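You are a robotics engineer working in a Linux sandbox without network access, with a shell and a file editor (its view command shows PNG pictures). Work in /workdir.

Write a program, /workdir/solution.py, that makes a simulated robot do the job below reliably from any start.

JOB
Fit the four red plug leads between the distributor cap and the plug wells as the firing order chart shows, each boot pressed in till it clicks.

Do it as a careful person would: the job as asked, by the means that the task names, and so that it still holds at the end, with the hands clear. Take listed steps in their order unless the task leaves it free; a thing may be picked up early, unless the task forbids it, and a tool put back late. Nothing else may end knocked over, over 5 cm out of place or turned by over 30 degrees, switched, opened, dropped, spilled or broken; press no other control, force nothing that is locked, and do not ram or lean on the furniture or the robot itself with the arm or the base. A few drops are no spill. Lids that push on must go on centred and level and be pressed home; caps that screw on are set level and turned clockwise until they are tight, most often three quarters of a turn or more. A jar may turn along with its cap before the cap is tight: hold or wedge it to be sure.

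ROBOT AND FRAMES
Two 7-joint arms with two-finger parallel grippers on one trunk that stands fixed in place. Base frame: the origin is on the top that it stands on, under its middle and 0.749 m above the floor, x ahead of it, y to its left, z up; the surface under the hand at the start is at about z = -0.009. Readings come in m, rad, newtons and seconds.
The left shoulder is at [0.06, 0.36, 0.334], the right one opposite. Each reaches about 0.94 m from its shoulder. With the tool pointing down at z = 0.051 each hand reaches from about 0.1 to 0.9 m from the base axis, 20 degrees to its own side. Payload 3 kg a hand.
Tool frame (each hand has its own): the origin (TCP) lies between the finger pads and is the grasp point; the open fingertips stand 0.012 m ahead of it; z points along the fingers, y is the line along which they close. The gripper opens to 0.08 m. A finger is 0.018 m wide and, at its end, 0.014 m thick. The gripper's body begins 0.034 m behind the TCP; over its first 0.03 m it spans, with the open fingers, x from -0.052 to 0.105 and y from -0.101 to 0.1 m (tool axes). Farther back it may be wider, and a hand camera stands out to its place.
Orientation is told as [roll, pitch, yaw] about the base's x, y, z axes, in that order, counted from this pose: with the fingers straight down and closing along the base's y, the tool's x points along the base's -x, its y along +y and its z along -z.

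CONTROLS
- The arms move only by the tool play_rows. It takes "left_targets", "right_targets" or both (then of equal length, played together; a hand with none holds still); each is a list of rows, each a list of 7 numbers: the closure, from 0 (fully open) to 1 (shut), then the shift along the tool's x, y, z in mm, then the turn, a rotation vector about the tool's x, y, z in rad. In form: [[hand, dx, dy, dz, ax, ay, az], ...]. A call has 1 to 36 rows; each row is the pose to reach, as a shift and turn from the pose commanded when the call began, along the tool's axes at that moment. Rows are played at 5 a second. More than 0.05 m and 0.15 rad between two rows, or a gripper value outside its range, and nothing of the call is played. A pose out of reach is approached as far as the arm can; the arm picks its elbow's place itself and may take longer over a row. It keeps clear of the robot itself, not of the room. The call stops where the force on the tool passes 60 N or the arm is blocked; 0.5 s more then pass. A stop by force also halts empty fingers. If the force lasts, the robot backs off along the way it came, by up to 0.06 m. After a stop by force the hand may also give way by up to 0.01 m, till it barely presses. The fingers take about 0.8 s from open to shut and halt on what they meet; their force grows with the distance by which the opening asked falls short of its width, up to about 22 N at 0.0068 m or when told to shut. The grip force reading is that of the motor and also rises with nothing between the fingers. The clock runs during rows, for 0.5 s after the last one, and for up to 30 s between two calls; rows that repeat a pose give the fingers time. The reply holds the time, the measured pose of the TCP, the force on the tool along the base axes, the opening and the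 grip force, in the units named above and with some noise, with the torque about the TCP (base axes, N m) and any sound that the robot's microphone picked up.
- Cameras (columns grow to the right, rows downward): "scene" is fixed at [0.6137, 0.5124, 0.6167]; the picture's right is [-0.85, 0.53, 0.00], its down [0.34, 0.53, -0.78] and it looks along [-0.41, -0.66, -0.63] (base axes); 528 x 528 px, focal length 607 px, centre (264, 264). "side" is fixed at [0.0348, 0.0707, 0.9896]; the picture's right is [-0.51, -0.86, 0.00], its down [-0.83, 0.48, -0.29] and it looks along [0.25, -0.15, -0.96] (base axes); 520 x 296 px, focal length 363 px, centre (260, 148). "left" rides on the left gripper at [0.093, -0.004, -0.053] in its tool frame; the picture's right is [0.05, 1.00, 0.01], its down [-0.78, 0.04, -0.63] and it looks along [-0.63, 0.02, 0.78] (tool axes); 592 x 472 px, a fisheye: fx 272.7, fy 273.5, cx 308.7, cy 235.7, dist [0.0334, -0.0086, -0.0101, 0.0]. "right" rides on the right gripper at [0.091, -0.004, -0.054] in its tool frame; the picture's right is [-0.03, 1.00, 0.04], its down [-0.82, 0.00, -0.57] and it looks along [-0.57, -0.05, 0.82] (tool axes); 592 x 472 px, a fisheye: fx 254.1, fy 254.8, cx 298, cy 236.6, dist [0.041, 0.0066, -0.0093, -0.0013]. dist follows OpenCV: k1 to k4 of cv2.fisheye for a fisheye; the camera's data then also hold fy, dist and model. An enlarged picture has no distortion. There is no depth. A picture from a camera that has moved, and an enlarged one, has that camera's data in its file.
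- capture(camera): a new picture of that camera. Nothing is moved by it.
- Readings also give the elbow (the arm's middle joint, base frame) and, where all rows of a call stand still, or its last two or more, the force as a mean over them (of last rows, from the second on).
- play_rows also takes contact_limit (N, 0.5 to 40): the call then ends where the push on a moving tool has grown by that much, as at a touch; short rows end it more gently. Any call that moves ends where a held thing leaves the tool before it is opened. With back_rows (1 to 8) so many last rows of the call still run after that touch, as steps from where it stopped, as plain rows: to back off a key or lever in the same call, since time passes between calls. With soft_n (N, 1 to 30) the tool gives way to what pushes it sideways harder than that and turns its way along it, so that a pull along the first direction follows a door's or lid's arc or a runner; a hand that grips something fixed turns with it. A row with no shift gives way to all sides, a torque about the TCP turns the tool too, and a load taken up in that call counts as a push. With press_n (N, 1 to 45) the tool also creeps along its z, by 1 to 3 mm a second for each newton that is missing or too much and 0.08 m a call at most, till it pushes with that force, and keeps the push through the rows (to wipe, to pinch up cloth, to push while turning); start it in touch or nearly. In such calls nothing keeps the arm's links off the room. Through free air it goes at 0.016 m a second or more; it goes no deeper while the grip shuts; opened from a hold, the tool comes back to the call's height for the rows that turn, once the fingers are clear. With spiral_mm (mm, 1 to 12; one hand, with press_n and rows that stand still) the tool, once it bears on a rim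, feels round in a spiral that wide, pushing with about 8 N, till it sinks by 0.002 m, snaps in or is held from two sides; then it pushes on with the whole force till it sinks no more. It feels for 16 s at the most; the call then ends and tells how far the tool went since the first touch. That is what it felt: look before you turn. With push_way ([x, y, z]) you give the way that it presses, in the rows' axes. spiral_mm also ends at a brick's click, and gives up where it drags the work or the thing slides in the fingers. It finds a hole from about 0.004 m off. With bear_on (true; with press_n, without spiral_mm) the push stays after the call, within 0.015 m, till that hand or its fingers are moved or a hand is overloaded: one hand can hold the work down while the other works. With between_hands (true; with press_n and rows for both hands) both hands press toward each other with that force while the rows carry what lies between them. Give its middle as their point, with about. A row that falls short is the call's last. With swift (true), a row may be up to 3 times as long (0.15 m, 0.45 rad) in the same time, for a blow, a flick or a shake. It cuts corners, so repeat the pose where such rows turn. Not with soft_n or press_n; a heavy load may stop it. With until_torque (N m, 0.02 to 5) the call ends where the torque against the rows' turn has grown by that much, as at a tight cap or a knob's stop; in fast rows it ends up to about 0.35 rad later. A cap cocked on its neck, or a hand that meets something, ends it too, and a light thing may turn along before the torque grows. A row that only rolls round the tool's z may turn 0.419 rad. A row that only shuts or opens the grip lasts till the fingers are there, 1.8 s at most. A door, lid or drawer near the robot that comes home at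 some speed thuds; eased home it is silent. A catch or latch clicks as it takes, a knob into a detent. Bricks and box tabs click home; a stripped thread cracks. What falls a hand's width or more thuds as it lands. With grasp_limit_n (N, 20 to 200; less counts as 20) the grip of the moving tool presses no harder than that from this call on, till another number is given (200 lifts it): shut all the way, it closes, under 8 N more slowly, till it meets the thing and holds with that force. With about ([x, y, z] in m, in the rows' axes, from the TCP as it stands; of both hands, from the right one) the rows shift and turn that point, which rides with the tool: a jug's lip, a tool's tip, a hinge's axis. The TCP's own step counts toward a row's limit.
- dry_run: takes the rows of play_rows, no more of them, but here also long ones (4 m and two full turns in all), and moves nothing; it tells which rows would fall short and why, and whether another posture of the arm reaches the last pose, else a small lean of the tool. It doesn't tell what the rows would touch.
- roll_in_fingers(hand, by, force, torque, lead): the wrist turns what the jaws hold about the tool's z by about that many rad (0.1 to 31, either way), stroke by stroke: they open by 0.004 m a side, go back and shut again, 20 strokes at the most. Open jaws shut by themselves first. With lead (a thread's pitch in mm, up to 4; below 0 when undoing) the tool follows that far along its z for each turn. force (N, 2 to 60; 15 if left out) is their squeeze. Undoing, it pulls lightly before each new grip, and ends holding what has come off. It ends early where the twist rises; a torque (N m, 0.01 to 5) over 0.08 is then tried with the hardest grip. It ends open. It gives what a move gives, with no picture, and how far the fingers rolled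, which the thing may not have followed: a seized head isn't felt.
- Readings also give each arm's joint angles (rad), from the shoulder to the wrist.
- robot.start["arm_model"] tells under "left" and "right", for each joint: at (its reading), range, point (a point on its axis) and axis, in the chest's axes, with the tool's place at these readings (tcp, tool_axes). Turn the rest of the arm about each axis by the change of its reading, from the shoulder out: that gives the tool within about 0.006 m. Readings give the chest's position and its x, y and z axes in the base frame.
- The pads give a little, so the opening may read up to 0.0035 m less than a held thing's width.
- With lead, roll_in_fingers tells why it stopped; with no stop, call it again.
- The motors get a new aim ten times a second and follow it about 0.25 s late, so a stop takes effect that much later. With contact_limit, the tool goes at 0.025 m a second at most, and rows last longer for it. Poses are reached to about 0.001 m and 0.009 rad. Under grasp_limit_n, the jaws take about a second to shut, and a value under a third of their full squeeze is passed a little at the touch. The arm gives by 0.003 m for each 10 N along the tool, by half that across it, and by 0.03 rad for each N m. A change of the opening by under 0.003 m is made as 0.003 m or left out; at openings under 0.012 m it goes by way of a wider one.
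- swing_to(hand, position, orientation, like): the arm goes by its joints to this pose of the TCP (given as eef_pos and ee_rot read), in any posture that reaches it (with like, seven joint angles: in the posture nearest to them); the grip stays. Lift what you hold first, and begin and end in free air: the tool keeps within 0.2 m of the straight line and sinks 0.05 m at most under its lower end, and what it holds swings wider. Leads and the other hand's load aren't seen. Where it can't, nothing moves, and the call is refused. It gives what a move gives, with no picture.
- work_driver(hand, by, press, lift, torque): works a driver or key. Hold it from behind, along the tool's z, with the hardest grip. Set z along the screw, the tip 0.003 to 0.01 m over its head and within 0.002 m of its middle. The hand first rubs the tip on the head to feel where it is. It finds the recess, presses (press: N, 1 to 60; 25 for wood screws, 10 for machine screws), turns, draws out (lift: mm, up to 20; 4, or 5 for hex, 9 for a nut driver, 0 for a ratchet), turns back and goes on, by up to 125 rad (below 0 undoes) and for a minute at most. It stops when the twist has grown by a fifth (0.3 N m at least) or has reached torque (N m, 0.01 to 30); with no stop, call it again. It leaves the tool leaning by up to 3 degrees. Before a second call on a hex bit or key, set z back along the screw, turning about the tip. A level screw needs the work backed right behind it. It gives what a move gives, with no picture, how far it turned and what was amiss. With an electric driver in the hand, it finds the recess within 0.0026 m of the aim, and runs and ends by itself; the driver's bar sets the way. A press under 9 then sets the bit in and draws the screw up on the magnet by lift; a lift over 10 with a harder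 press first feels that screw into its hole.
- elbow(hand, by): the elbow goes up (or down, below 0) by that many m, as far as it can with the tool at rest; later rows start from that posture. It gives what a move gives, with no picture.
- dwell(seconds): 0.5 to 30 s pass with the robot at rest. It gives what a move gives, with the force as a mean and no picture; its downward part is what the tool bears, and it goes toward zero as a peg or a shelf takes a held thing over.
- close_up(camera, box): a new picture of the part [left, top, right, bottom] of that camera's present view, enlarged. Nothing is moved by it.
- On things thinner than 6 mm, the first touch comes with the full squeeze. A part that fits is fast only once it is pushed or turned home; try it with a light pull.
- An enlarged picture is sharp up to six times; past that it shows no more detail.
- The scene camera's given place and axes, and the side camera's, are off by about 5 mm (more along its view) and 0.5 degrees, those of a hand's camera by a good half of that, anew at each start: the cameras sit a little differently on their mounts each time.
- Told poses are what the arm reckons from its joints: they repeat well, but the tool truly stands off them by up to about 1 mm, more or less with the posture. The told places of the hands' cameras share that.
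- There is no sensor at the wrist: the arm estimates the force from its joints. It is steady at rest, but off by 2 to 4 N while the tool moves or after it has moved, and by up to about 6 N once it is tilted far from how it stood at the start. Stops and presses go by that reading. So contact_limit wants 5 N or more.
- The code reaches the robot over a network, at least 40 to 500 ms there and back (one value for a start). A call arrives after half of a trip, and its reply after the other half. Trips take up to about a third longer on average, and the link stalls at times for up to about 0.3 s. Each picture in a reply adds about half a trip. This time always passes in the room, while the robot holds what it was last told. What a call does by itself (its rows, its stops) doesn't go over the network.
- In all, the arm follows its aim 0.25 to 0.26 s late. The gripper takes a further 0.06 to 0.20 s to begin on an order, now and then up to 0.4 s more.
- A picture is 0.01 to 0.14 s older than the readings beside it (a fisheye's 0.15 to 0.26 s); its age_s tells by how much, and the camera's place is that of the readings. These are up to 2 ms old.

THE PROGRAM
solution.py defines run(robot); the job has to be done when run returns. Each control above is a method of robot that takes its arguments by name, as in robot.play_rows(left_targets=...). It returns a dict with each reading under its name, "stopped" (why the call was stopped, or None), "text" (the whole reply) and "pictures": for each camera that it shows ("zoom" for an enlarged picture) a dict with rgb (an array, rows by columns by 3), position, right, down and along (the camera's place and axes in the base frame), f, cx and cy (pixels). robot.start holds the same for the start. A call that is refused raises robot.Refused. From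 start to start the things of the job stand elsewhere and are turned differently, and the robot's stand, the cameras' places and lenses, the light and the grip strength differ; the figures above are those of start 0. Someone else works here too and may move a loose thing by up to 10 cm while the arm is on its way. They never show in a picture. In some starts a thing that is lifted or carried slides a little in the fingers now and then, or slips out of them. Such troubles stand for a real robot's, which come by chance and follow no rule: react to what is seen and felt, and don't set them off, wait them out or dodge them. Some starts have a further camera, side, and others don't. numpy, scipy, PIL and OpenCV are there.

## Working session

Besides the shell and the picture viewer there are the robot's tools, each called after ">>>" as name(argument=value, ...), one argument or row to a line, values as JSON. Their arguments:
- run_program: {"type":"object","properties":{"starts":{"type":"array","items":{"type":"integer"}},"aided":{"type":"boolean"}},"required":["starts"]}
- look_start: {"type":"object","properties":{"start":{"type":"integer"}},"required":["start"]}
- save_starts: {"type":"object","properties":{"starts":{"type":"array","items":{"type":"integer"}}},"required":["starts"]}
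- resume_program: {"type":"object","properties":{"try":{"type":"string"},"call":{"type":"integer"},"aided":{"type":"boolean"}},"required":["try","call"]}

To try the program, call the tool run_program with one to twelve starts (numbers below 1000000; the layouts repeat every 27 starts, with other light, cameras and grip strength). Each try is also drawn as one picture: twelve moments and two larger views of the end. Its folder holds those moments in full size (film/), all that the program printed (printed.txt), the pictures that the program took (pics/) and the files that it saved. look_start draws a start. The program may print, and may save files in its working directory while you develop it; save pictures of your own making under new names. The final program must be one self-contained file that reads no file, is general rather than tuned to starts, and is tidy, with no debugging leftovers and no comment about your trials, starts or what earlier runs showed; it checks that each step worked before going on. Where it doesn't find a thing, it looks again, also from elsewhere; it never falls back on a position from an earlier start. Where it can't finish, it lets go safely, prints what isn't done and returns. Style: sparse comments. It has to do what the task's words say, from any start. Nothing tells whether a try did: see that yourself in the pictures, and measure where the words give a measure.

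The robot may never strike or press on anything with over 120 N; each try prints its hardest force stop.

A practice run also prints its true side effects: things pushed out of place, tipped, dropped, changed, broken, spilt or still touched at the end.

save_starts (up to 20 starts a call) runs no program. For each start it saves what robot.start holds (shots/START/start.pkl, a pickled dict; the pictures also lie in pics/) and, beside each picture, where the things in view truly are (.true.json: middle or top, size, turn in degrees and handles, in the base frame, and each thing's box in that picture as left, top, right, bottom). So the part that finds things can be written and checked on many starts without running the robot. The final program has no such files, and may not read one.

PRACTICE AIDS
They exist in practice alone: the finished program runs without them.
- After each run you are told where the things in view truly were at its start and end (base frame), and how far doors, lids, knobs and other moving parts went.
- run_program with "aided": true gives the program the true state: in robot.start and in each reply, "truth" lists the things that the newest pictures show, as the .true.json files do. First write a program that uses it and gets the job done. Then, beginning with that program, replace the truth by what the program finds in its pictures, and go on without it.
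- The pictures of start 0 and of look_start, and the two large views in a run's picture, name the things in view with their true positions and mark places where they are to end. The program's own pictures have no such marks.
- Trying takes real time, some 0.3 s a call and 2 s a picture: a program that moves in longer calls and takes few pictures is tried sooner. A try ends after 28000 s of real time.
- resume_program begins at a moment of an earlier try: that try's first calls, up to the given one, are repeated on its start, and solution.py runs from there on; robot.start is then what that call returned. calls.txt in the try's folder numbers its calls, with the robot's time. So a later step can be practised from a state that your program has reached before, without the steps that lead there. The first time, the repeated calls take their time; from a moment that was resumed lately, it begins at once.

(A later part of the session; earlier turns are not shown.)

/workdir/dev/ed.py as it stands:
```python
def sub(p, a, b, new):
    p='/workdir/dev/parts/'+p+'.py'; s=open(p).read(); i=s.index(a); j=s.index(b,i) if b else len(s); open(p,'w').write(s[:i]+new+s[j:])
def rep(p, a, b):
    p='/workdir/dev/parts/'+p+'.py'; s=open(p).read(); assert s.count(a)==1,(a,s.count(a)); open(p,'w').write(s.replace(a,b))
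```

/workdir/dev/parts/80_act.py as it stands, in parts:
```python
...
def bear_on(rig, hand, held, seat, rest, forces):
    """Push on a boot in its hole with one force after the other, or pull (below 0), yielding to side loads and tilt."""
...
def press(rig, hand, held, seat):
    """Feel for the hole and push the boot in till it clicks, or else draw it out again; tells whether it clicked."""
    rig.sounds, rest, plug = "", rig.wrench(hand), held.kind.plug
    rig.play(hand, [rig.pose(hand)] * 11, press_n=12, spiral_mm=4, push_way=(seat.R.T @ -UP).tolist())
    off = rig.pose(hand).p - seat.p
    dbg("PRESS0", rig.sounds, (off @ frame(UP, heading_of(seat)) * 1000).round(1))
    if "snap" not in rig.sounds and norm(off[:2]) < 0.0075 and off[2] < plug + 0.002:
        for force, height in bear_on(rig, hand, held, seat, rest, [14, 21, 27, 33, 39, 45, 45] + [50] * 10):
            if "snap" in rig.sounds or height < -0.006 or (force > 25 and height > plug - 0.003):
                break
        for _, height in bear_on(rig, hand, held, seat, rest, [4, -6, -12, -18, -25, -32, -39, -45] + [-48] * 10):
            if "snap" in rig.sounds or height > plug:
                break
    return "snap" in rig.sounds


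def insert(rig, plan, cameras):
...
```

```bash
cd /workdir && cat dev/parts/50_rig* && cat dev/dbg.py
```

```text
# ---------------------------------------------------------------- moving and looking

MARGINS = np.array([0.012, 0.02])  # room kept to rigid things and to cables


class Rig:
    """The robot, with what is known of the room around it."""

    def __init__(self, robot):
        self.robot, self.reading = robot, robot.start
        chest = Pose(np.array(robot.start["chest axes"], float).T, np.array(robot.start["chest position"]))
        self.arms = {h: Arm(robot.start["arm_model"][h], chest) for h in HANDS}
        self.closure = {h: 0.0 for h in HANDS}
        self.white = {h: np.ones(3, np.float32) for h in HANDS}
        self.trim = {h: Pose(np.eye(3), np.zeros(3)) for h in HANDS}
        self.lens = {h: View(robot.capture(camera=h)["pictures"][h], h) for h in HANDS}
        self.told_mount = {h: self.pose(h).inverse().then(self.lens[h].pose) for h in HANDS}
        self.shell = {h: hand_spheres(self.told_mount[h].p) for h in HANDS}
        self.proven = {h: [self.joints(h)] for h in HANDS}
        self.random = np.random.default_rng(0)
        self.stand = None
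        self.hard = self.soft = np.zeros((0, 4))
        self.sounds, self.failed, self.jams = "", [], 0

    def pose(self, hand):
        R = Rotation.from_euler("xyz", self.reading[hand + "_ee_rot"]).as_matrix() @ TOOL_DOWN
        return Pose(R, np.array(self.reading[hand + "_eef_pos"], float))

    def joints(self, hand):
        return np.array(self.reading[hand + "_joint angles"], float)

    def width(self, hand):
        return self.reading[hand + "_width"]

    def wrench(self, hand):
        return np.array([self.reading[hand + "_ft_force"], self.reading[hand + "_torque"]], float)

    def mount(self, hand):
        return self.told_mount[hand].then(self.trim[hand])

    def take(self, reply):
        self.reading = reply
        self.sounds += "".join(line for line in reply["text"].splitlines() if line.startswith("heard"))
        if "out of reach" in reply["text"]:
            raise Trouble("a pose was out of reach")
        return reply["stopped"]

    def rows(self, hand, poses):
        now = self.pose(hand)
        return [[self.closure[hand], *(1000 * now.local(p.p)).tolist(), *turn_of(now.R.T @ p.R).tolist()]
                for p in poses]

    def play(self, hand, poses, **options):
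        for k in range(0, len(poses), 36):
            stopped = self.take(self.robot.play_rows(**{hand + "_targets": self.rows(hand, poses[k:k + 36])}, **options))
            if stopped:
                return stopped
        return None

    def slide(self, hand, *goals, step=0.02, **options):
        poses = [pose for a, b in zip((self.pose(hand),) + goals, goals) for pose in a.line_to(b, step, 0.1)]
        return self.play(hand, poses + poses[-1:], **options)

    def can_slide(self, hand, *goals):
        q = [self.joints(hand)]
        for a, b in zip((self.pose(hand),) + goals, goals):
            for pose in a.line_to(b, 0.02, 0.1):
                q.append(self.arms[hand].solve(pose.R, pose.p, q[-1])[0][0])
        gaps = self.arm_gap(hand, np.array(q))
        return (norm(np.diff(q, axis=0)).max() < 0.6 and gaps.min() > min(-0.01, gaps[0] - 0.002)
                and "fall short" not in self.robot.dry_run(**{hand + "_targets": self.rows(hand, goals)})["text"])

    def ease(self, hand, goal):
        """Slide to a pose at which the hand may touch, the last stretch slowly."""
        now = self.pose(hand)
        near = goal.shifted(0.007 * unit(now.p - goal.p))
        self.play(hand, now.line_to(near, 0.005, 0.1) + near.line_to(goal, 0.0012, 0.1) + [goal], contact_limit=8)

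    def grip(self, hand, opening):
        self.closure[hand] = float(np.clip(1 - opening / 0.08, 0, 1))
        self.play(hand, [self.pose(hand)] * 2)
        return self.width(hand)

    def balls(self, hand):
        shape = np.vstack([finger_spheres(self.width(hand)), self.shell[hand]])
        centres, radii = self.arms[hand].body(self.joints(hand), shape)
        centres[0, :len(shape)] = self.pose(hand).world(shape[:, :3])
        return np.column_stack([centres[0], radii])

    def view(self, hand, data):
        view = View(data, hand)
        view.rgb /= self.white[hand]
        view.pose = view.pose.then(self.trim[hand])
        view.robot = np.vstack([self.balls(h) for h in HANDS])
        return view

    def look(self, hand):
        return self.view(hand, self.robot.capture(camera=hand)["pictures"][hand])

    def zoom(self, hand, point, radius):
        """An enlarged picture of what lies within that radius of a point."""
        lens = self.lens[hand]
        lens.pose = self.pose(hand).then(self.mount(hand))
        half = np.clip(lens.f[0] * np.arctan(radius / norm(point - lens.pose.p)) / 1.1, 45, 145)
        middle = np.clip(lens.project(point), half, np.array(lens.rgb.shape[1::-1]) - half)
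        box = np.round([*(middle - half), *(middle + half)]).astype(int).tolist()
        return self.view(hand, self.robot.close_up(camera=hand, box=box)["pictures"]["zoom"])

    @contextmanager
    def minding(self, balls):
        """For a while, keep clear of these spheres too."""
        first = len(self.soft)
        self.soft = np.vstack([self.soft, balls])
        try:
            yield
        finally:
            self.soft = np.delete(self.soft, first + np.arange(len(balls)), axis=0)

    def room(self, points):
        """Distance to whatever does not give way, the bench top aside."""
        shoulders = [arm.points[0] for arm in self.arms.values()]
        return np.min([robot_distance(points, shoulders), stand_distance(points, self.stand),
                       backdrop_distance(points, self.stand), sphere_gap(points, self.hard)], axis=0)

    def arm_gap(self, hand, q, floor=0.0):
        """Least room between the arm, fingers aside, and anything rigid but the other arm."""
        centres, radii = self.arms[hand].body(q, self.shell[hand])
        large = radii > 0.03
        gap = np.minimum(self.room(centres) - 0.005 * large,
                         centres[..., 2] - self.stand.table - np.where(large, 0.03, floor)) - radii
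        own = norm(centres[:, ~large, None] - centres[:, None, -7:]) - radii[-7:] - radii[~large, None]
        return np.minimum(gap.min(axis=1), own.min(axis=(1, 2)) - 0.01)

    def free_gaps(self, hand, q, apart=0.025):
        """Least room of the whole arm to anything rigid, and to the cables."""
        fingers = finger_spheres(self.width(hand))
        centres, radii = self.arms[hand].body(q, np.vstack([fingers, self.shell[hand]]))
        tips = centres[:, :len(fingers)]
        own = np.minimum(self.room(tips) - fingers[:, 3], tips[..., 2] - self.stand.table - 0.035)
        other = sphere_gap(centres, self.balls(other_hand(hand)), 0.3) - radii - apart
        return np.column_stack([np.min([self.arm_gap(hand, q, 0.03), own.min(axis=1), other.min(axis=1)], axis=0),
                                (sphere_gap(centres, self.soft) - radii).min(axis=1)])

    def postures(self, hand, goal, count=75):
        """Different postures that reach a pose without touching anything rigid, the easiest first."""
        arm, now = self.arms[hand], self.joints(hand)
        proven = self.random.choice(self.proven[hand][-60:], count // 2)
        seeds = np.vstack([now, now + self.random.normal(0, 0.5, (count // 3, 7)), self.random.normal(proven, 0.15),
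                           self.random.uniform(arm.low, arm.high, (count, 7)) * [0.6, 1, 0.6, 1, 0.9, 1, 1]])
        q, reached = arm.solve(goal.R, goal.p, seeds)
        q = q[reached]
        q = q[self.arm_gap(hand, q) > 0]
        q = q[np.argsort(arm.strain(q) + 0.1 * norm(q - now))]
        q = q[[k for k in range(len(q)) if norm(q[:k] - q[k]).min(initial=9) > 0.25]]
        self.proven[hand] += list(q)
        return q

    def passable(self, hand, start, ends):
        """Which swings from one posture to others keep clear, and the room at both their ends."""
        ends = np.atleast_2d(ends)
        q = np.linspace(start + 0 * ends, ends, int(np.abs(ends - start).max() / 0.04) + 3).reshape(-1, 7)
        gaps = self.free_gaps(hand, q).reshape(-1, len(ends), 2)
        places = self.arms[hand].forward(q)[1].reshape(-1, len(ends), 3)
        near_ends = np.min([gaps[k] - 0.003 + 0.12 * norm(places - places[k])[..., None] for k in (0, -1)], axis=0)
        return np.all(gaps >= np.minimum(MARGINS, near_ends), axis=(0, 2)), gaps[0], gaps[-1]

    def way_out(self, hand, q):
        """Postures that lead from q, step by step, up into the free air above the work."""
        arm, chain, count = self.arms[hand], [q], 40
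        for _ in range(14):
            pose = arm.pose(chain[-1])
            if pose.p[2] > self.stand.table + 0.32:
                break
            size, noise = self.random.uniform(0.2, 1, (count, 1)), self.random.normal(size=(count, 13))
            ends = arm.solve(turn(0.15 * size * noise[:, :3]) @ pose.R, pose.p + size * (0.05 * UP + 0.035 * noise[:, 3:6]),
                             chain[-1] + 0.08 * size * noise[:, 6:], 3)[0]
            clear, before, after = self.passable(hand, chain[-1], ends)
            clear &= np.all(after >= np.minimum(MARGINS, before), axis=1)
            merit = arm.forward(ends)[1][:, 2] + np.minimum(after, 0.04) @ [1.5, 2.5] - 0.02 * arm.strain(ends)
            if clear.any():
                chain.append(ends[clear][merit[clear].argmax()])
        return chain

    def bridge(self, hand, start, goal):
        """Up to two postures, high ones if possible, by which the arm gets from start to goal; None if there are none."""
        arm = self.arms[hand]
        if self.passable(hand, start, goal)[0]:
            return []
        for height, spread in itertools.product((0.28, 0), (0.3, 0.5, 0.8)):
            nodes = start + self.random.uniform(0, 1, (120, 1)) * (goal - start) + self.random.normal(0, spread, (120, 7))
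            nodes = np.clip(nodes, arm.low + 0.15, arm.high - 0.15)
            high = arm.forward(nodes)[1][:, 2] > self.stand.table + height
            nodes = nodes[high & np.all(self.free_gaps(hand, nodes) > MARGINS + 0.01, axis=1)]
            nodes = nodes[np.argsort(norm(nodes - start) + norm(nodes - goal))][:12]
            first, last = ([k for k, node in enumerate(nodes) if self.passable(hand, end, node)[0]] for end in (start, goal))
            for i, j in sorted(itertools.product(first, last), key=lambda ij: (ij[0] != ij[1], sum(ij)))[:12]:
                if i == j or self.passable(hand, nodes[i], nodes[j])[0]:
                    return [nodes[i], nodes[j]][i == j:]
        return None

    def straightened(self, hand, chain):
        """The chain without its first posture and without those that can be skipped."""
        route, at = [], 0
        while at < len(chain) - 1:
            skips = (k for k in range(len(chain) - 1, at + 1, -1) if self.passable(hand, chain[at], chain[k])[0])
            at = next(skips, at + 1)
            route.append(chain[at])
        return route

    def route(self, hand, goals):
        """Postures that lead through free air to one of the goals; None if there are none."""
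        for goal in goals[:4]:
            if self.passable(hand, self.joints(hand), goal)[0]:
                return [goal]
        for goal in itertools.islice(itertools.cycle(goals), 4):
            up, down = self.way_out(hand, self.joints(hand)), self.way_out(hand, goal)[::-1]
            between = self.bridge(hand, up[-1], down[0])
            if between is not None:
                return self.straightened(hand, up + between + down)
        return None

    def hops(self, hand, start, end):
        """Postures that cut a swing into short pieces wherever it comes near a cable."""
        q = np.linspace(start, end, int(np.abs(end - start).max() / 0.015) + 2)
        centres = self.arms[hand].body(q, self.shell[hand][:26])[0][:, :26]
        way = np.cumsum(norm(np.diff(centres, axis=0)).max(axis=1) * (self.free_gaps(hand, q[1:])[:, 1] < 0.035))
        return [*q[1:-2][np.diff(np.ceil(way[:-1] / 0.03)) > 0], end]

    def follow(self, hand, route):
        """Swing along a route; where the arm is caught, it goes back and shuns that spot."""
        trail = [self.joints(hand)]
        try:
            for end in route:
                for q in self.hops(hand, trail[-1], end):
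                    self.swing(hand, q)
                    if norm(self.wrench(hand)[0]) > 12:
                        raise Trouble("something pulled at the %s hand" % hand)
                trail.append(end)
        except Trouble:
            self.soft = np.vstack([self.soft, spheres(self.pose(hand).p, 0.02)])
            for q in trail[::-1]:
                self.swing(hand, q)
            raise

    def travel(self, hand, goals):
        """Go to one of the postures; tells whether there was a way."""
        route = self.route(hand, goals)
        self.follow(hand, route or [])
        return route is not None

    def rise(self, hand):
        self.follow(hand, self.straightened(hand, self.way_out(hand, self.joints(hand))))

    def swing(self, hand, q, depth=2):
        arm, start = self.arms[hand], self.joints(hand)
        track = arm.forward(np.linspace(start, q, 12))[1]
        bulge = norm(track - np.linspace(track[0], track[-1], 12)).max()
        if depth == 0 or (bulge < 0.15 and track[:, 2].min() > min(track[0, 2], track[-1, 2]) - 0.04):
            goal = arm.pose(q)
            angles = Rotation.from_matrix(goal.R @ TOOL_DOWN).as_euler("xyz")
            try:
                return self.insist(self.take(self.robot.swing_to(hand=hand, position=goal.p.tolist(),
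                                                                 orientation=angles.tolist(), like=q.tolist())))
            except self.robot.Refused:
                if depth == 0:
                    return self.insist(self.slide(hand, *map(arm.pose, np.linspace(start, q, 5)[1:])))
        self.swing(hand, (start + q) / 2, depth - 1)
        return self.swing(hand, q, depth - 1)

    @staticmethod
    def insist(stopped):
        if stopped:
            raise Trouble("a move was %s" % stopped.split(";")[0])

    def back_off(self, hand, distance, toward):
        """Move straight into freer air, roughly in that direction."""
        arm, pose = self.arms[hand], self.pose(hand)
        ways = unit(unit(toward) + self.random.normal(0, 0.5, (40, 3)) * np.linspace(0, 1, 40)[:, None])
        q, merit = np.tile(self.joints(hand), (40, 1)), 0.03 * ways @ unit(toward)
        least = min(self.free_gaps(hand, q[0])[0, 0] - 0.002, 0.002)
        for share in np.linspace(0, 1, 7)[1:]:
            q, reached = arm.solve(pose.R, pose.p + share * distance * ways, q)
            gaps = np.minimum(self.free_gaps(hand, q), 0.02)
            merit += np.where(reached & (gaps[:, 0] > least), gaps @ [0.2, 0.1], -np.inf)
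        if merit.max() > -np.inf:
            self.slide(hand, pose.shifted(distance * ways[merit.argmax()]), step=0.008, contact_limit=25)

    def park(self, hand):
        place = np.array([0.33, 0.58 if hand == "left" else -0.58, 0.44])
        if norm(self.pose(hand).p - place) > 0.03 and not self.travel(hand, self.postures(hand, Pose(TOOL_DOWN, place))):
            raise Trouble("no free way for the %s arm" % hand)

    def peer(self, hand, eye, target, right=(0, 1, 0), dip=0.3):
        """Bring the camera to `eye`, or near it, with the target just clear of the fingers."""
        for stray in np.linspace(0, 1, 16):
            place = eye + stray * self.random.normal([0, 0, 0.03], [0.06, 0.08, 0.03])
            axes = frame(target - place, right) @ turn([0, 0, stray * self.random.normal(0, 0.6)]) @ turn([-dip, 0, 0])
            q = self.postures(hand, Pose(axes, place).then(self.mount(hand).inverse()))
            if self.travel(hand, q[self.free_gaps(hand, q).min(axis=1) > 0.02]):
                return True
        return False

    def watch(self, hand, target, blind, cable):
        """Bring the camera to where it has a free view of the target, across the direction `blind`."""
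        arm, mount, count = self.arms[hand], self.mount(hand), 6000
        ways = unit(self.random.normal([0, 0, 0.7], [1, 1, 0.3], (count, 3)))
        distances = self.random.uniform(0.17, 0.42, count)
        R = frame(-ways, self.random.normal(size=(count, 3))) @ turn(self.random.uniform([-0.5, -0.6, 0], [0, 0.6, 0], (count, 3)))
        R = R @ mount.R.T
        p = target + distances[:, None] * ways - R @ mount.p
        costs = 4 * distances + 4 * (1 - np.abs(ways @ np.cross(blind, UP))) ** 2 + ways[:, 2] ** 2
        some = np.flatnonzero((R[:, 2, 2] < -0.55) & (np.abs(ways @ blind) < 0.8) & (ways[:, 2] < 0.8))
        steps = np.arange(0.016, 0.17, 0.008)
        sight = target + steps[:, None] * ways[some, None]
        costs[some] += 1.5 * ramp(sphere_gap(sight, self.soft).min(axis=1), 0.015, 0)
        free = np.minimum(self.room(sight), sphere_gap(sight, self.balls(other_hand(hand)))) > np.minimum(0.3 * steps, 0.015)
        some = some[free.all(axis=1)]
        q, reached = arm.solve(R[some], p[some], np.tile(self.joints(hand), (len(some), 1)))
        costs = costs[some] + arm.strain(q) + 0.1 * norm(q - self.joints(hand))
        with self.minding(cable):
            usable = reached & (self.free_gaps(hand, q, 0.06).min(axis=1) > 0.02)
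            return self.travel(hand, q[usable][np.argsort(costs[usable])])


# ================= DEV ONLY
import pickle as _pk, time as _time, traceback as _tb, zlib as _zl
np.set_printoptions(precision=4, suppress=True, linewidth=200)
_LOG = []
def dbg(*a):
    open("dbg.txt", "a").write(" ".join(str(x) for x in a) + "\n")
class _Rec:
    def __init__(s, r):
        s._r = r; s.start = r.start; s.Refused = r.Refused; s.calls = []
    def __getattr__(s, name):
        def f(**kw):
            try: out = getattr(s._r, name)(**kw)
            except s._r.Refused as e:
                s.calls.append((name, kw, str(e))); dbg("#%d" % len(s.calls), name, "REFUSED", e); raise
            s.calls.append((name, kw, out if len(s.calls) < 2 else {k: v for k, v in out.items() if k != "pictures"}))
            h = kw.get("hand") or ("left" if "left_targets" in kw else "right")
            if "time_s" in out and name in ("play_rows", "swing_to"):
                ex = [x for x in out["text"].split("\n") if not x.startswith(("left_", "right_", "chest", "time_s", "stops so far", "left joints", "right joints"))]
                e = ""
                if "like" in kw: e = "dq %.2f" % np.abs(np.array(kw["like"]) - out[h + "_joint angles"]).max()
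                dbg("#%d" % len(s.calls), name, h, out["time_s"], out[h + "_eef_pos"], "F", out[h + "_ft_force"], "w", out[h + "_width"], "q", np.round(out[h + "_joint angles"], 2), e, *ex)
            else: dbg("#%d" % len(s.calls), name, kw.get("camera", ""), kw.get("box", ""))
            return out
        return f
_run = run
def run(robot):
    r = _Rec(robot); t = _time.process_time()
    try: _run(r)
    except Exception:
        dbg(_tb.format_exc()); print("CRASH", _tb.format_exc()[-300:])
    import resource
    dbg("cpu", round(_time.process_time() - t), "rssMB", resource.getrusage(0).ru_maxrss // 1000)
    for i in range(0, len(r.calls), 40):
        open("rec%02d.bin" % (i // 40), "wb").write(_zl.compress(_pk.dumps((r.start if i == 0 else None, r.calls[i:i + 40])), 1))
def _plain(o):
    if isinstance(o, dict): return {k: _plain(v) for k, v in o.items()}
    if isinstance(o, (list, tuple)): return [_plain(v) for v in o]
    if type(o).__name__ in ("View", "Pose", "Stand", "Boot", "Lead", "Kind"):
        d = {k: _plain(v) for k, v in vars(o).items() if k not in ("maps", "ridges", "soft")}
        if "rgb" in d: d["rgb"] = np.clip(d["rgb"] + .5, 0, 255).astype(np.uint8)
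        return dict(d, _cls=type(o).__name__)
    return o
def keep(name, o):
    open(name + ".bin", "wb").write(_zl.compress(_pk.dumps(_plain(o)), 1))
def describe(p,S):
    g=p.grasp; y=g.pose.R[:,1]; h=S.pose.R.T@heading_of(p.goal)
    return '%s c%.1f g%.1f sl%d ro%d sk%d az%d'%(p.hand[0],p.cost,g.cost,round(np.degrees(np.arccos(g.held.way[2]))),round(np.degrees(np.arcsin(y[2]))),round(np.degrees(np.arcsin(y@p.boot.way))),round(np.degrees(np.arctan2(h[1],h[0]))))
```

```bash
cd /workdir && cat dev/parts/70_plan*
```

```text
# ---------------------------------------------------------------- choosing grasps and ways

EASY = 7  # plans that cost more come close to things or to the joints' ends


@dataclass(eq=False)
class Grasp:
    """`held` is where the boot will sit, in tool axes."""
    pose: Pose
    opening: float
    thickness: float
    skew: float
    held: Boot
    cost: float

    @property
    def on_boot(self):
        return norm(self.held.middle) < 0.02

    @property
    def above(self):
        return self.pose.shifted(0.06 * unit(across(UP, self.pose.R[:, 1])))


@dataclass(eq=False)
class Plan:
    """With no `hole`, the boot is only laid elsewhere."""
    hand: str
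    boot: Boot
    grasp: Grasp
    path: np.ndarray
    goal: Pose
    hole: int
    cost: float


def grasp_at(boot, point, way, radius, slant, roll, skew, table, cost=0, overlap=0.55):
    """The tool leans by `slant` from the lead's axis, rolled about it; the closing fingers take out the skew."""
    down = turn(roll * way) @ unit(across(-UP + [1e-3, 0, 0], way))
    straighten = turn(skew * down)
    way = straighten @ way
    R = frame(np.cos(slant) * way + abs(np.sin(slant)) * down, np.sign(slant) * way)
    opening = 2 * ((radius + 0.0065) / np.cos(skew) + 0.007 * abs(np.tan(skew)))
    corners = grid([-0.008, 0.008], np.array([-1, 1]) * (opening / 2 + 0.013), [0.012]).reshape(-1, 3) @ R.T
    deepest = (corners @ down).max()
    lifted = (table + 0.0005 - point[2] - corners[:, 2].min()) / max(-down[2], 0.05)
    back = max(deepest - 0.012, lifted)
    if deepest - back < max(overlap * radius, 0.0019):
        return None
    pose = Pose(R, point - back * down)
    held = boot.moved(pose.inverse().then(Pose(straighten, point - straighten @ point)))
    cost += 0.5 * abs(roll) + 2 * (abs(skew) + skew ** 2) + 100 * max(0, 0.01 - deepest + back)
    return Grasp(pose, opening, 2 * radius, abs(skew), held, cost)


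def hand_costs(rig, hand, poses, openings, margin, cable=()):
    """What it costs to have the hand at these poses; infinite where it would hit something."""
    R, p = np.array([pose.R for pose in poses]).transpose(0, 2, 1), np.array([pose.p for pose in poses])[:, None]
    shell, fingers = rig.shell[hand], np.array([finger_spheres(opening) for opening in openings])
    body, tips = p + shell[:, :3] @ R, p + fingers[..., :3] @ R
    body_gap = (np.minimum(rig.room(body), body[..., 2] - rig.stand.table) - shell[:, 3]).min(axis=1)
    tip_gap = (rig.room(tips) - fingers[..., 3]).min(axis=1)
    cables = np.vstack([rig.soft, spheres(cable, CABLE_RADIUS)])
    brush = np.maximum(0, shell[:, 3] + 0.004 - sphere_gap(body, cables)).max(axis=1)
    brush += 3 * np.maximum(0, fingers[..., 3] + 0.004 - sphere_gap(tips, rig.soft)).max(axis=1)
    cost = 40 * brush + (brush / 0.012) ** 2 + ramp(body_gap, 0.012, 0) + 2 * ramp(tip_gap, 0.004, -0.002)
    return np.where((body_gap > margin) & (tip_gap > -0.001), cost, np.inf)


def regret(rig, hand, grasp):
    """Extra cost of a grasp for being like those that went wrong."""
    return 10 * rig.jams * max(0, grasp.skew - 0.2) + sum(
        0.7 + (plan.hand == hand) * (0.7 + (norm(plan.grasp.pose.R - grasp.pose.R).max() < 0.3))
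        for plan in rig.failed if norm(plan.grasp.pose.p - grasp.pose.p) < 0.02)


def clear_grasps(rig, hand, grasps, cable):
    """Those of the grasps that the hand has room for, the best first."""
    grasps = [replace(g, cost=g.cost + regret(rig, hand, g)) for g in grasps if g]
    for height, share in ((0, 1), (0, 0.3), (0.5, 1), (1, 1)):
        if grasps:
            poses = [g.pose.shifted(height * (g.above.p - g.pose.p)) for g in grasps]
            costs = hand_costs(rig, hand, poses, [share * g.opening for g in grasps], 0.003, cable)
            grasps = [replace(g, cost=g.cost + c / 2) for g, c in zip(grasps, costs) if c < np.inf]
    return sorted(grasps, key=lambda grasp: grasp.cost)


def seat_pose(held, hole, heading):
    """The tool pose that has the held boot home in a hole, the fingers pointing along `heading`."""
    R = frame(-UP, heading) @ frame(held.way, [0, 0, 1]).T
    return Pose(R, hole - held.kind.plug * UP - R @ held.tip)


def heading_of(pose):
    return unit(across(pose.R[:, 2], UP))


def waiting_pose(seat, kind):
    return seat.shifted((kind.plug + 0.045) * UP - 0.02 * heading_of(seat))


def seat_options(rig, hand, held, hole):
    """(cost, pose) of the ways to put a held boot home, the best first."""
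    angles = np.radians([-70, -57, -45, -36, -28, -22, -17, -12, -6, 0, 6, 12, 17, 22, 28, 36, 45, 57, 70])
    poses = [seat_pose(held, rig.stand.holes[hole], turn(a * UP) @ rig.stand.back) for a in angles]
    openings = [2 * held.kind.radius + 0.007] * len(poses)
    costs = 0.8 * np.abs(angles - (0.25 if hole < 4 else -0.25))
    for lift, back in ((0, 0), (0.012, 0.025), (held.kind.plug + 0.03, 0.01)):
        moved = [pose.shifted(lift * UP - back * heading_of(pose)) for pose in poses]
        costs += hand_costs(rig, hand, moved, openings, 0) / 2
    return [(costs[k], poses[k]) for k in np.argsort(costs) if costs[k] < np.inf]


def wraps_hand(R, p, held, mate):
    """Whether, along these poses, the cable from the held boot to its mate gets wound round the hand."""
    x, y, z = unit(np.einsum("nij,ni->nj", R, mate.root + 0.06 * UP - p)).T
    x *= -np.sign(held.way[0])
    roll, pitch = np.unwrap(np.arctan2([y, z], x))
    return np.abs(roll).max() > 3.1 or (mate.seated and np.max((-pitch - np.pi / 2) * np.hypot(x, z)) > 0.2)


def carry_path(rig, hand, start, end, grasp, mate):
    """Postures that take a held lead from one posture to another on a gentle arc; None if there are none."""
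    arm = rig.arms[hand]
    a, b, share = arm.pose(start), arm.pose(end), np.linspace(0, 1, 7)[:, None]
    spin, bow = turn_of(a.R.T @ b.R), 4 * share * (1 - share)
    load = np.vstack([finger_spheres(0.02)] + [grasp.held.balls()] * int(grasp.on_boot))
    seeds = start + share * (end - start)
    for stray, turns in itertools.product((0, 1), (a.R @ turn(share * spin), arm.forward(seeds)[0])):
        detour = (0.02 + 0.4 * abs(b.p[2] - a.p[2])) * UP + stray * rig.random.normal([0.01, 0, 0.05], 0.025)
        q = arm.solve(turns, a.p + share * (b.p - a.p) + bow * detour, seeds, 6)[0]
        fine = np.vstack([np.linspace(u, v, 5) for u, v in zip(q, q[1:])])
        R, p, _, _ = arm.forward(fine)
        turning = norm(turn_of(R[:-1].transpose(0, 2, 1) @ R[1:])).sum()
        if turning > norm(spin) + 1.3 or norm(np.diff(p, axis=0)).sum() > norm(b.p - a.p) + 0.2:
            continue
        if wraps_hand(R, p, grasp.held, mate):
            continue
        carried = p[:, None] + load[:, :3] @ R.transpose(0, 2, 1)
        gap = (np.minimum(rig.room(carried), carried[..., 2] - rig.stand.table - 0.01) - load[:, 3]).min(axis=1)
        centres, radii = arm.body(fine, np.vstack([load, rig.shell[hand]]))
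        brush = (radii - sphere_gap(centres, rig.soft)).max(axis=1)
        if (gap.min() > min(0.01, gap[0] - 0.002, gap[-1] - 0.002) and rig.arm_gap(hand, fine).min() > 0
                and brush.max() < max(0, brush[0], brush[-1]) + 0.008):
            return q
    return None


def working_postures(rig, hand, outer, inner):
    """(cost, posture) for the outer pose, from which the arm can go straight on to the inner one, with some play."""
    arm = rig.arms[hand]
    q = rig.postures(hand, outer)[:12]
    further, reached = arm.solve(inner.R, inner.p, q)
    centres, radii = arm.body(further, np.zeros((0, 4)))
    costs = np.maximum(arm.strain(q), arm.strain(further)) + norm(further - q)
    costs += 1.5 * ramp((rig.room(centres) - radii).min(axis=1), 0.04, 0)
    costs += 30 * np.maximum(0, radii - sphere_gap(centres, rig.soft)).max(axis=1)
    for lean in (-0.1, 0.1):
        leaning, able = arm.solve(inner.R @ turn([0, lean, 0]), inner.p, further, 10)
        costs += 1.5 * ~(able & (norm(leaning - further) < 0.5) & (rig.arm_gap(hand, leaning, -1) > -0.003))
    usable = reached & (rig.arm_gap(hand, further) > 0) & (norm(further - q) < 1)
    return list(zip(costs[usable], q[usable]))


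def best_plan(rig, hand, boot, mate, choices, hole=None):
    """The cheapest way to carry out one of the choices, each a grasp with its (cost, outer pose, goal) ends."""
    pairs, known = [], {}
    for grasp, ends in choices:
        if len({pair[1] for pair in pairs}) == (8 if hole is None else 15):
            break
        starts = ends and working_postures(rig, hand, grasp.above, grasp.pose)
        for cost, outer, goal in ends if starts else ():
            key = tuple(np.round(np.append(goal.R, goal.p), 2))
            if key not in known:
                known[key] = working_postures(rig, hand, outer, goal)
            found = [(grasp.cost + cost + a + b + 0.2 * norm(q - r), grasp, goal, q, r)
                     for (a, q), (b, r) in itertools.product(starts, known[key]) if np.abs(q - r).max() < 3.6]
            found = (pair for pair in sorted(found, key=lambda pair: pair[0])[:30]
                     if not wraps_hand(*rig.arms[hand].forward(np.linspace(*pair[3:], 12))[:2], grasp.held, mate))
            pairs += itertools.islice(found, 3)
    for cost, grasp, goal, q, r in sorted(pairs, key=lambda pair: pair[0])[:120]:
        path = carry_path(rig, hand, q, r, grasp, mate)
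        if path is not None:
            return Plan(hand, boot, grasp, path, goal, hole, cost)
    return None


def varied(items, pose_of, count, angle):
    """The first few items whose poses differ."""
    chosen = []
    for item in items:
        pose = pose_of(item)
        if len(chosen) < count and all(norm(turn_of(pose_of(c).R.T @ pose.R)) + 10 * norm(pose_of(c).p - pose.p) > angle
                                       for c in chosen):
            chosen.append(item)
    return chosen


def plan_fitting(rig, hand, boot, mate, hole, cable=()):
    kind = boot.kind
    point = boot.at(kind.plug + (0.0168 if kind.name == "short" else 0.0205))
    rolls = np.arange(-180, 180, 15) if abs(boot.way[2]) > 0.2 else (0, -8, 8)
    angles = np.radians(list(itertools.product((50, 57, 64), rolls, (0, -15, 15, -28, 28))))
    grasps = [grasp_at(boot, point, boot.way, kind.radius, *a, rig.stand.table, 3 * (a[0] - angles[0, 0])) for a in angles]
    grasps = clear_grasps(rig, hand, grasps, cable)
    choices = []
    for grasp in dict.fromkeys(grasps[:3] + varied(grasps, lambda g: g.pose, 10, 0.2) + varied(grasps, lambda g: g.pose, 5, 0.7)):
        seats = seat_options(rig, hand, grasp.held, hole)
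        choices.append((grasp, [(cost, waiting_pose(seat, kind), seat) for cost, seat in seats]))
    dbg("  plan", hand, kind.name, boot.tip, "grasps", len(grasps), "seats", [len(c[1]) for c in choices])
    plan = best_plan(rig, hand, boot, mate, choices, hole)
    return plan and replace(plan, cost=plan.cost + 1.5 * max(0, plan.cost - EASY))


def lying(kind, middle, way):
    return Boot(kind, middle + way * (kind.plug + kind.body) / 2, way)


def bench_spots(rig, lead, boot):
    """(cost, where the boot could lie, the boot to lay down for that): itself, or its mate, which draws it along."""
    stand, mate = rig.stand, lead.mate(boot)
    outward = stand.pose.R[:, 1] * (1 if boot is lead.short else -1)
    for place in grid(np.arange(-0.26, -0.07, 0.02), np.arange(-0.3, 0.42, 0.03), [boot.kind.radius]).reshape(-1, 3):
        middle = stand.pose.world(place)
        span = across(middle - mate.root, UP)
        stretch = norm(span) / lead.length
        if mate.seated:
            spot = laid = lying(boot.kind, middle, unit(span))
            cost = 12 * abs(stretch - 0.85) if stretch < 0.9 else np.inf
        elif span @ unit(boot.middle - mate.root) > 0.9 * lead.length:
            spot = laid = lying(boot.kind, middle, unit(unit(span) + across(boot.way, UP)))
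            cost = 10 * abs(stretch - np.clip(stretch, 1.07, 1.25))
        else:
            way = unit(1.12 * lead.length * outward + (place[0] + rig.random.uniform(0.13, 0.26)) * stand.back)
            spot, laid = lying(boot.kind, middle, way), lying(mate.kind, middle - 1.13 * lead.length * way, -way)
            cost = 2.5 + 20 * ramp(rig.room(laid.at([0, 0.03])).min(), 0.02, 0.005)
        if cost < 20 and norm(middle - boot.middle) > 0.03:
            yield cost + 4 * norm(middle - boot.middle) - spot.way @ outward, spot, laid


def resting_places(rig, lead, boot, hole):
    """A few (cost, boot as laid down) after which the boot can be taken and fitted."""
    costs, spots, laid = zip(*bench_spots(rig, lead, boot))
    grasps = [grasp_at(b, b.middle, b.way, b.kind.radius, 1.0, 0, 0, rig.stand.table) for b in spots]
    costs = costs + rig.random.uniform(0, 0.5, len(costs))
    for shift in np.array([[0, 0, 0], [0.015, 0, 0], [-0.015, 0, 0], [0, 0.02, 0], [0, -0.02, 0]]):
        poses = [grasp.pose.shifted(shift) for grasp in grasps]
        costs += np.minimum(hand_costs(rig, "left", poses, [0.04] * len(poses), 0.003), 3)
    places, doubt, middles = [], np.zeros(len(costs)), np.array([spot.middle for spot in spots])
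    while len(places) < 14 and sum(fitting < EASY - 1 for _, fitting, _ in places) < 3:
        k = np.argmin(costs + doubt)
        plans = [plan_fitting(rig, hand, spots[k], lead.mate(boot), hole) for hand in HANDS]
        fitting = min([25] + [plan.cost for plan in plans if plan])
        places.append((costs[k] - costs.min(), fitting, laid[k]))
        dbg("   place", rig.stand.pose.local(spots[k].middle), laid[k].kind.name, "%.1f %.1f" % places[-1][:2])
        doubt = np.maximum(doubt, fitting * np.exp(-(norm(middles - middles[k]) / (0.025 + 0.002 * fitting)) ** 2))
    return [(cost + fitting, place) for cost, fitting, place in places if fitting < 25]


def drawing_places(rig, lead, knot):
    """(cost, boot as laid down) for drawing a lead lengthwise past a point."""
    for boot in (lead.short, lead.long):
        places, span = [], across(boot.middle - knot, UP)
        for angle, reach in itertools.product(np.linspace(-0.9, 0.9, 13), np.arange(0.7, 1.5, 0.15)):
            way = turn(angle * UP) @ unit(span)
            track = [*knot[:2], rig.stand.table + boot.kind.radius] + np.linspace(0.3, reach, 30)[:, None] * lead.length * way
            room = rig.room(track)
            if reach * lead.length > norm(span) + 0.1 and room[-1] > 0.03 and rig.stand.pose.local(track[-1])[1] < 0.52:
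                cost = 2 * abs(angle) + 8 * (1.45 - reach) + 10 * ramp(room, 0.07, 0).mean()
                places.append((cost, lying(boot.kind, track[-1], way)))
        yield from sorted(places, key=lambda place: place[0])[:8]


def slack(line, grasp, goal):
    """The cable to spare between the fingers and the seated end of a line, once the hand is at the goal."""
    k = norm(line[:-6] - grasp.pose.p).argmin()
    outlet = goal.world(grasp.pose.local(line[k + 5]))
    return norm(np.diff(line[k + 5:-2], axis=0)).sum() - norm(outlet - line[-3])


def laying_options(rig, hand, grasp, places, line, tethered):
    """(cost, outer pose, goal) of the best ways to lay a held boot at one of the places, or part of the way there."""
    costs, goals = [], []
    for (cost, place), (share, progress) in itertools.product(places, ((1, 1), (0.5, 1), (0.5, 0.5), (0.2, 0.35))):
        spin = turn_of(frame(place.way, UP) @ frame(grasp.pose.R @ grasp.held.way, -grasp.pose.R[:, 2]).T)
        R = turn(share * spin) @ grasp.pose.R
        goal = Pose(R, progress * (place.middle - R @ grasp.held.middle) + (1 - progress) * grasp.pose.p)
        lowest = rig.stand.table + 0.0085 - (finger_spheres(0.03)[:, :3] @ R.T)[:, 2].min()
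        goal.p[2] = max(lowest, grasp.pose.p[2] - 0.04) if tethered else lowest
        taut = tethered and slack(line, grasp, goal) < 0.02
        costs.append(np.inf if taut else cost + 2 * (1 - share) * norm(spin) + 16 * (1 - progress))
        goals.append(goal)
    costs = costs + hand_costs(rig, hand, goals, [0.03] * len(goals), 0.003)
    return [(costs[k], goals[k].shifted(0.05 * UP), goals[k]) for k in np.argsort(costs)[:3] if costs[k] < np.inf]


def plan_shifting(rig, hand, lead, boot, places):
    """Take the boot any way round, or else the rest of its lead, and lay it at one of the places."""
    table, places = rig.stand.table, [(cost, place) for cost, place in places if place.kind.name == boot.kind.name]
    if not places:
        return None
    mate, line = lead.mate(boot), lead.line if boot is lead.short else lead.line[::-1]
    holds = [(cost, end.middle, end.way, end.kind.radius) for cost, end in ((0, boot), (6, mate))
             if end.score > 0.3 and not end.seated]
    holds += [(1.5 + 0.12 * k, line[k - 1:k + 2].mean(axis=0), unit(line[k - 2] - line[k + 2]), CABLE_RADIUS)
              for k in range(2, len(line) - (15 if mate.seated else 2), 3)]
    grasps = []
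    for cost, point, way, radius in holds:
        rolls = (0, -20, 20, -40, 40) if point[2] > table + 0.018 else (0, -12, 12)
        for slant, roll, skew in np.radians(list(itertools.product((52, 70, 90, -70, 110, 128, -90, -110, -128),
                                                                  rolls, (0, -25, 25, -50, 50)))):
            extra = abs(np.cos(slant)) * (3 if cost else 0.5) + mate.seated * ((slant < 0) + 1.5 * (cost > 0))
            grasps.append(grasp_at(boot, np.maximum(point, [-9, -9, table + radius]), way, radius, slant, roll, skew, table,
                                   cost + extra, overlap=0.3))
    choices = ((grasp, laying_options(rig, hand, grasp, places, line, mate.seated))
               for grasp in varied(clear_grasps(rig, hand, grasps, line), lambda g: g.pose, 40, 0.7))
    return best_plan(rig, hand, boot, mate, choices)
```

```bash
cd /workdir && python3 - <<'E'
exec(open('dev/ed.py').read())
rep('80_act','''            if "snap" in rig.sounds or height > plug:
                break
    return''','''            if "snap" in rig.sounds or height > plug:
                break
    if "snap" in rig.sounds:
        list(bear_on(rig, hand, held, seat, rest, [16, 4]))
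    return''')
E
grep -n -A14 '^def press' dev/parts/80_act.py | head -20; ls runs/036_start147 | head -50; grep -n -E '^#(5[5-9]|6[0-8]) |PLAN|PRE |WIDTH' runs/036_start147/dbg.txt | cut -c1-330 | head -40
```

```text
122:def press(rig, hand, held, seat):
123-    """Feel for the hole and push the boot in till it clicks, or else draw it out again; tells whether it clicked."""
124-    rig.sounds, rest, plug = "", rig.wrench(hand), held.kind.plug
125-    rig.play(hand, [rig.pose(hand)] * 11, press_n=12, spiral_mm=4, push_way=(seat.R.T @ -UP).tolist())
126-    off = rig.pose(hand).p - seat.p
127-    dbg("PRESS0", rig.sounds, (off @ frame(UP, heading_of(seat)) * 1000).round(1))
128-    if "snap" not in rig.sounds and norm(off[:2]) < 0.0075 and off[2] < plug + 0.002:
129-        for force, height in bear_on(rig, hand, held, seat, rest, [14, 21, 27, 33, 39, 45, 45] + [50] * 10):
130-            if "snap" in rig.sounds or height < -0.006 or (force > 25 and height > plug - 0.003):
131-                break
132-        for _, height in bear_on(rig, hand, held, seat, rest, [4, -6, -12, -18, -25, -32, -39, -45] + [-48] * 10):
133-            if "snap" in rig.sounds or height > plug:
134-                break
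135-    if "snap" in rig.sounds:
136-        list(bear_on(rig, hand, held, seat, rest, [16, 4]))
calls.txt
dbg.txt
film
film.png
held063.bin
held074.bin
held111.bin
held121.bin
held171.bin
held183.bin
held227.bin
held238.bin
held286.bin
held296.bin
held332.bin
held343.bin
held439.bin
held453.bin
held516.bin
held528.bin
pics
pre059.bin
pre107.bin
pre167.bin
pre223.bin
pre282.bin
pre328.bin
pre389.bin
pre435.bin
pre512.bin
printed.txt
rec00.bin
rec01.bin
rec02.bin
rec03.bin
rec04.bin
rec05.bin
rec06.bin
rec07.bin
rec08.bin
rec09.bin
rec10.bin
rec11.bin
rec12.bin
rec13.bin
rec14.bin
scan00.bin
scan01.bin
scan02.bin
scan03.bin
70:#55 capture left 
83:PLAN 0 h5 short [-0.135  0.213  0.009] [0.09 1.   0.02] l c3.8 g1.6 sl57 ro0 sk15 az-45 #55
84:#56 swing_to right 110.0 [0.3299, -0.5806, 0.4401] F [1.2, 1.5, -2.6] w 0.0801 q [-0.32 -0.7  -0.27  2.42 -0.18  1.41 -0.51] dq 0.00
85:#57 play_rows left 112.1 [0.4934, 0.1983, 0.3684] F [-1.4, -0.5, 1.6] w 0.0357 q [0.19 0.11 0.08 1.81 0.18 1.83 0.19] 
86:#58 swing_to left 114.7 [0.3265, 0.1977, 0.0667] F [0.8, 0.6, 2.4] w 0.0357 q [ 0.49  0.18  0.2   2.66 -0.56  0.85 -0.22] dq 0.02
87:#59 close_up left [202, 224, 388, 410]
88:PRE 0.86 [-0.2  0.1 -0. ] [ 0.0166 -0.0015 -0.0116]
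89:#60 play_rows left 117.2 [0.3264, 0.1972, 0.0292] F [2.2, 0.8, 1.9] w 0.0357 q [ 0.5   0.32  0.17  2.63 -0.64  0.78 -0.13] 
90:#61 play_rows left 120.0 [0.3276, 0.1975, 0.0086] F [0.3, 2.2, 4.3] w 0.0357 q [ 0.51  0.39  0.14  2.6  -0.69  0.74 -0.09] 
91:#62 play_rows left 122.7 [0.3275, 0.1967, 0.0087] F [1.2, 0.9, 1.1] w 0.0157 q [ 0.51  0.39  0.14  2.61 -0.7   0.73 -0.08]  stopped in row 2 (left hand): the force on the tool passed its limit at 67 N (the readings are from after the stop); the commanded pose is now the measured one
92:WIDTH -0.0022771300645537777 0.017977130064553776
93:#63 close_up left [185, 235, 392, 442]
95:#64 play_rows left 128.3 [0.3267, 0.1969, 0.0688] F [2.2, -0.9, 0.2] w 0.0157 q [ 0.49  0.18  0.2   2.66 -0.56  0.86 -0.21] 
96:#65 swing_to left 129.7 [0.3499, 0.1871, 0.115] F [0.9, 0.8, 1.6] w 0.0157 q [ 0.43 -0.04  0.18  2.77 -0.41  0.67 -0.34] dq 0.08
97:#66 swing_to left 131.2 [0.3718, 0.1778, 0.1486] F [-0.1, 0.9, 0.4] w 0.0157 q [ 0.36 -0.18  0.2   2.85 -0.18  0.46 -0.52] dq 0.01
98:#67 swing_to left 132.9 [0.3948, 0.1675, 0.1698] F [1.3, -0.9, 1.2] w 0.0157 q [ 0.28 -0.23  0.3   2.9   0.33  0.24 -0.88] dq 0.03
99:#68 swing_to left 135.3 [0.4172, 0.1572, 0.1785] F [1.4, -0.3, 1.0] w 0.0157 q [ 0.49 -0.15  0.2   2.79  1.38  0.1  -1.73] dq 0.04
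141:PLAN 1 h2 long [-0.09  -0.141  0.04 ] [-0.53 -0.57 -0.63] l c3.2 g1.0 sl64 ro-23 sk0 az-28 #101
148:PRE 0.78 [0.3 0.7 0.5] [-0.0232 -0.012   0.0319]
152:WIDTH -0.0015780786733324524 0.023278078673332453
214:PLAN 2 h6 short [-0.185  0.306  0.009] [0.3  0.95 0.04] r c3.2 g0.9 sl64 ro0 sk0 az28 #155
227:PRE 0.74 [ 0.8 -0.2 -0. ] [-0.0092 -0.0056  0.0947]
231:WIDTH -0.0022771300645537777 0.017977130064553776
288:PLAN 3 h3 long [-0.137 -0.107  0.049] [-0.73  0.02 -0.68] l c2.7 g0.2 sl50 ro11 sk0 az-12 #217
295:PRE 0.86 [-1.2  0.3 -0.8] [ 0.0133 -0.0082 -0.0141]
299:WIDTH -0.0015780786733324524 0.023278078673332453
363:PLAN 4 h4 short [-0.19   0.22   0.009] [0.06 1.   0.03] l c2.6 g0.2 sl50 ro0 sk0 az-57 #275
371:PRE 0.84 [ 0.4 -0.3  0. ] [ 0.0028  0.0003 -0.0204]
375:WIDTH -0.0022771300645537777 0.017977130064553776
423:PLAN 5 h0 long [-0.121 -0.136  0.041] [-0.63 -0.46 -0.63] l c2.9 g0.7 sl50 ro9 sk-15 az-12 #323
429:PRE 0.85 [-1.1 -0.2 -0.7] [-0.0083 -0.0008  0.0091]
433:WIDTH -0.0019780786733324535 0.023278078673332453
505:PLAN 6 hNone short [-0.072  0.198  0.01 ] [ 0.1   0.99 -0.  ] r c4.2 g1.1 sl110 ro12 sk0 az-80 #384
511:PRE 0.72 [-0.3  0.6 -0.7] [ 0.0237 -0.0029  0.0152]
515:WIDTH -0.0018771300645537767 0.017977130064553776
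554:PLAN 7 h7 short [-0.221  0.179  0.009] [-0.07  1.    0.03] l c2.5 g0.2 sl50 ro0 sk0 az-6 #424
566:PRE 0.82 [ 0.  -0.1  0. ] [ 0.0037  0.0005 -0.0126]
570:WIDTH -0.0022771300645537777 0.017977130064553776
646:PLAN 8 h1 long [-0.056 -0.17   0.049] [-0.39 -0.42 -0.82] r c4.7 g0.7 sl50 ro-30 sk0 az12 #500
659:PRE 0.76 [-0.7 -0.6 -0.8] [-0.0014  0.0109 -0.0049]
```

```bash
cd /workdir && cat dev/sum.py; python3 - <<'E'
import glob,re
# forces after closing on a lying boot
import numpy as np
rows=[]
for f in sorted(glob.glob('/workdir/runs/03[3-6]*/dbg.txt')):
    L=open(f).read().split('\n')
    for i,l in enumerate(L):
        if l.startswith('WIDTH'):
            a,b=L[i-2],L[i-1]
            g=lambda s:(eval(re.search(r'(\[[^\]]*\]) F (\[[^\]]*\])',s).group(1)),eval(re.search(r' F (\[[^\]]*\])',s).group(1)))
            try: (pa,fa),(pb,fb)=g(a),g(b)
            except Exception: continue
            rows.append((round(fb[2]),round(fa[2]),'stop' if 'stopped' in a else '', round((pb[2]-pa[2])*1000,1), f.split('/')[-2], b.split()[0]))
rows.sort(reverse=True)
print(len(rows))
for r in rows[:25]: print(r)
E
```

```text
import sys,re
for d in sys.argv[1:]:
    print('==',d); out=''
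    for l in open('/workdir/runs/'+d+'/dbg.txt'):
        l=re.sub(' +',' ',l.rstrip()).replace('None','-').replace('[ ','[').replace(' ]',']')
        w=l.split(' ')
        if w[0]=='SCAN':
            links=re.findall(r'\((\S+), (\S+), (\S+), (\d+)\)',l)
            out+='\n%s) %s %s'%(w[1],''.join(sorted(x[0] for x in w[3:] if re.match('[sl]0',x))),' '.join(a+b+('*' if int(e) else '')+('(%s)'%c if abs(float(c)-.393)>.012 else '') for a,b,c,e in links))
        elif w[0]=='PLAN':
            v=[float(x) for x in re.findall(r'-?\d*\.\d*',' '.join(re.findall(r'\[(.*?)\]',l)))]
            out+=' | %s %s (%d,%d,%d) %s'%(w[2],w[3][0],v[0]*100,v[1]*100,v[2]*100,l.split('] ')[-1])
        elif w[0]=='HELD':
            v=[float(x) for x in ' '.join(re.findall(r'\[(.*?)\]',l)).split()]
            if abs(v[2])>3.5 or abs(v[4])>5 or float(w[2])<.15: out+=' H%s(%s,%dmm,%d°)'%(w[1],w[2][1:],v[2],v[4])
        elif w[0]=='PRESS0': out+=' P'+('!' if 'snap' in l else '')
        elif w[0]=='PRESS' and 'snap' in l and out[-1]=='P': out+=w[1]+'!'
        elif w[0]=='REGRIP': out+=' RG'
        elif w[0]=='TROUBLE': out+=' T:'+l[8:48]
        elif 'passed its limit' in l and w[0][0]=='#': out+=' STOP'+w[0]
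        elif 'REFUSED' in l: out+=' ref'
        elif w[0] in('Traceback','cpu'): out+='\n'+l
    print(out[1:])
191
(8, 7, '', 0.0, '036_start146', '#62')
(7, 5, '', 0.0, '033_start81', '#221')
(6, 6, '', 0.1, '036_start144', '#62')
(6, 6, '', 0.1, '036_start144', '#486')
(6, 5, '', 0.0, '033_start137', '#458')
(6, 5, '', -0.4, '036_start145', '#64')
(6, 4, '', 0.3, '036_start143', '#293')
(6, 3, '', 0.0, '036_start146', '#415')
(6, 2, '', 2.9, '033_start81', '#367')
(6, 1, '', 2.9, '034_start139', '#118')
(6, 0, '', 1.6, '033_start137', '#393')
(5, 5, '', 0.1, '036_start146', '#165')
(5, 5, '', 0.0, '036_start147', '#438')
(5, 5, '', 0.0, '033_start65', '#63')
(5, 5, '', -0.1, '034_start141', '#434')
(5, 4, '', 0.0, '034_start140', '#459')
(5, 4, '', -0.1, '034_start136', '#63')
(5, 3, '', 0.1, '036_start143', '#62')
(5, 3, '', 0.1, '033_start73', '#284')
(5, 3, '', 0.0, '036_start142', '#441')
(5, 3, '', 0.0, '034_start136', '#435')
(5, 3, '', -0.1, '036_start144', '#274')
(5, 2, '', 0.3, '033_start81', '#62')
(5, 2, '', 0.0, '036_start143', '#451')
(5, -1, '', 0.7, '036_start147', '#392')
```

```bash
cd /workdir && grep -H 'passed its limit' runs/0*/dbg.txt | sed -E 's/ q \[[^]]*\]//' | cut -c1-230 | head -20; cat runs/036_start147/printed.txt | head; ls runs | tr '\n' ' '; df -h /workdir | tail -1
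```

```text
runs/024_start66/dbg.txt:#188 play_rows right 329.9 [0.4677, 0.0665, 0.1007] F [-0.2, 1.6, 2.6] w 0.0157  heard: snap stopped in row 9 (right hand): the force on the tool passed its limit at 60 N (the readings are from after the s
runs/036_start147/dbg.txt:#62 play_rows left 122.7 [0.3275, 0.1967, 0.0087] F [1.2, 0.9, 1.1] w 0.0157  stopped in row 2 (left hand): the force on the tool passed its limit at 67 N (the readings are from after the stop); the comma
All four leads are fitted.
023_start56 023_start58 023_start59 023_start60 023_start61 023_start62 024_start65 024_start66 024_start67 024_start68 024_start69 024_start70 025_start72 025_start73 025_start76 025_start78 025_start79 025_start81 026_start0 026_start135 026_start20 026_start53 026_start78 026_start81 033_start137 033_start162 033_start20 033_start65 033_start73 033_start81 034_start136 034_start138 034_start139 034_start140 034_start141 034_start189 036_start142 036_start143 036_start144 036_start145 036_start146 036_start147 037_start146 /dev/vda        252G  9.2G   73G  12% /
```

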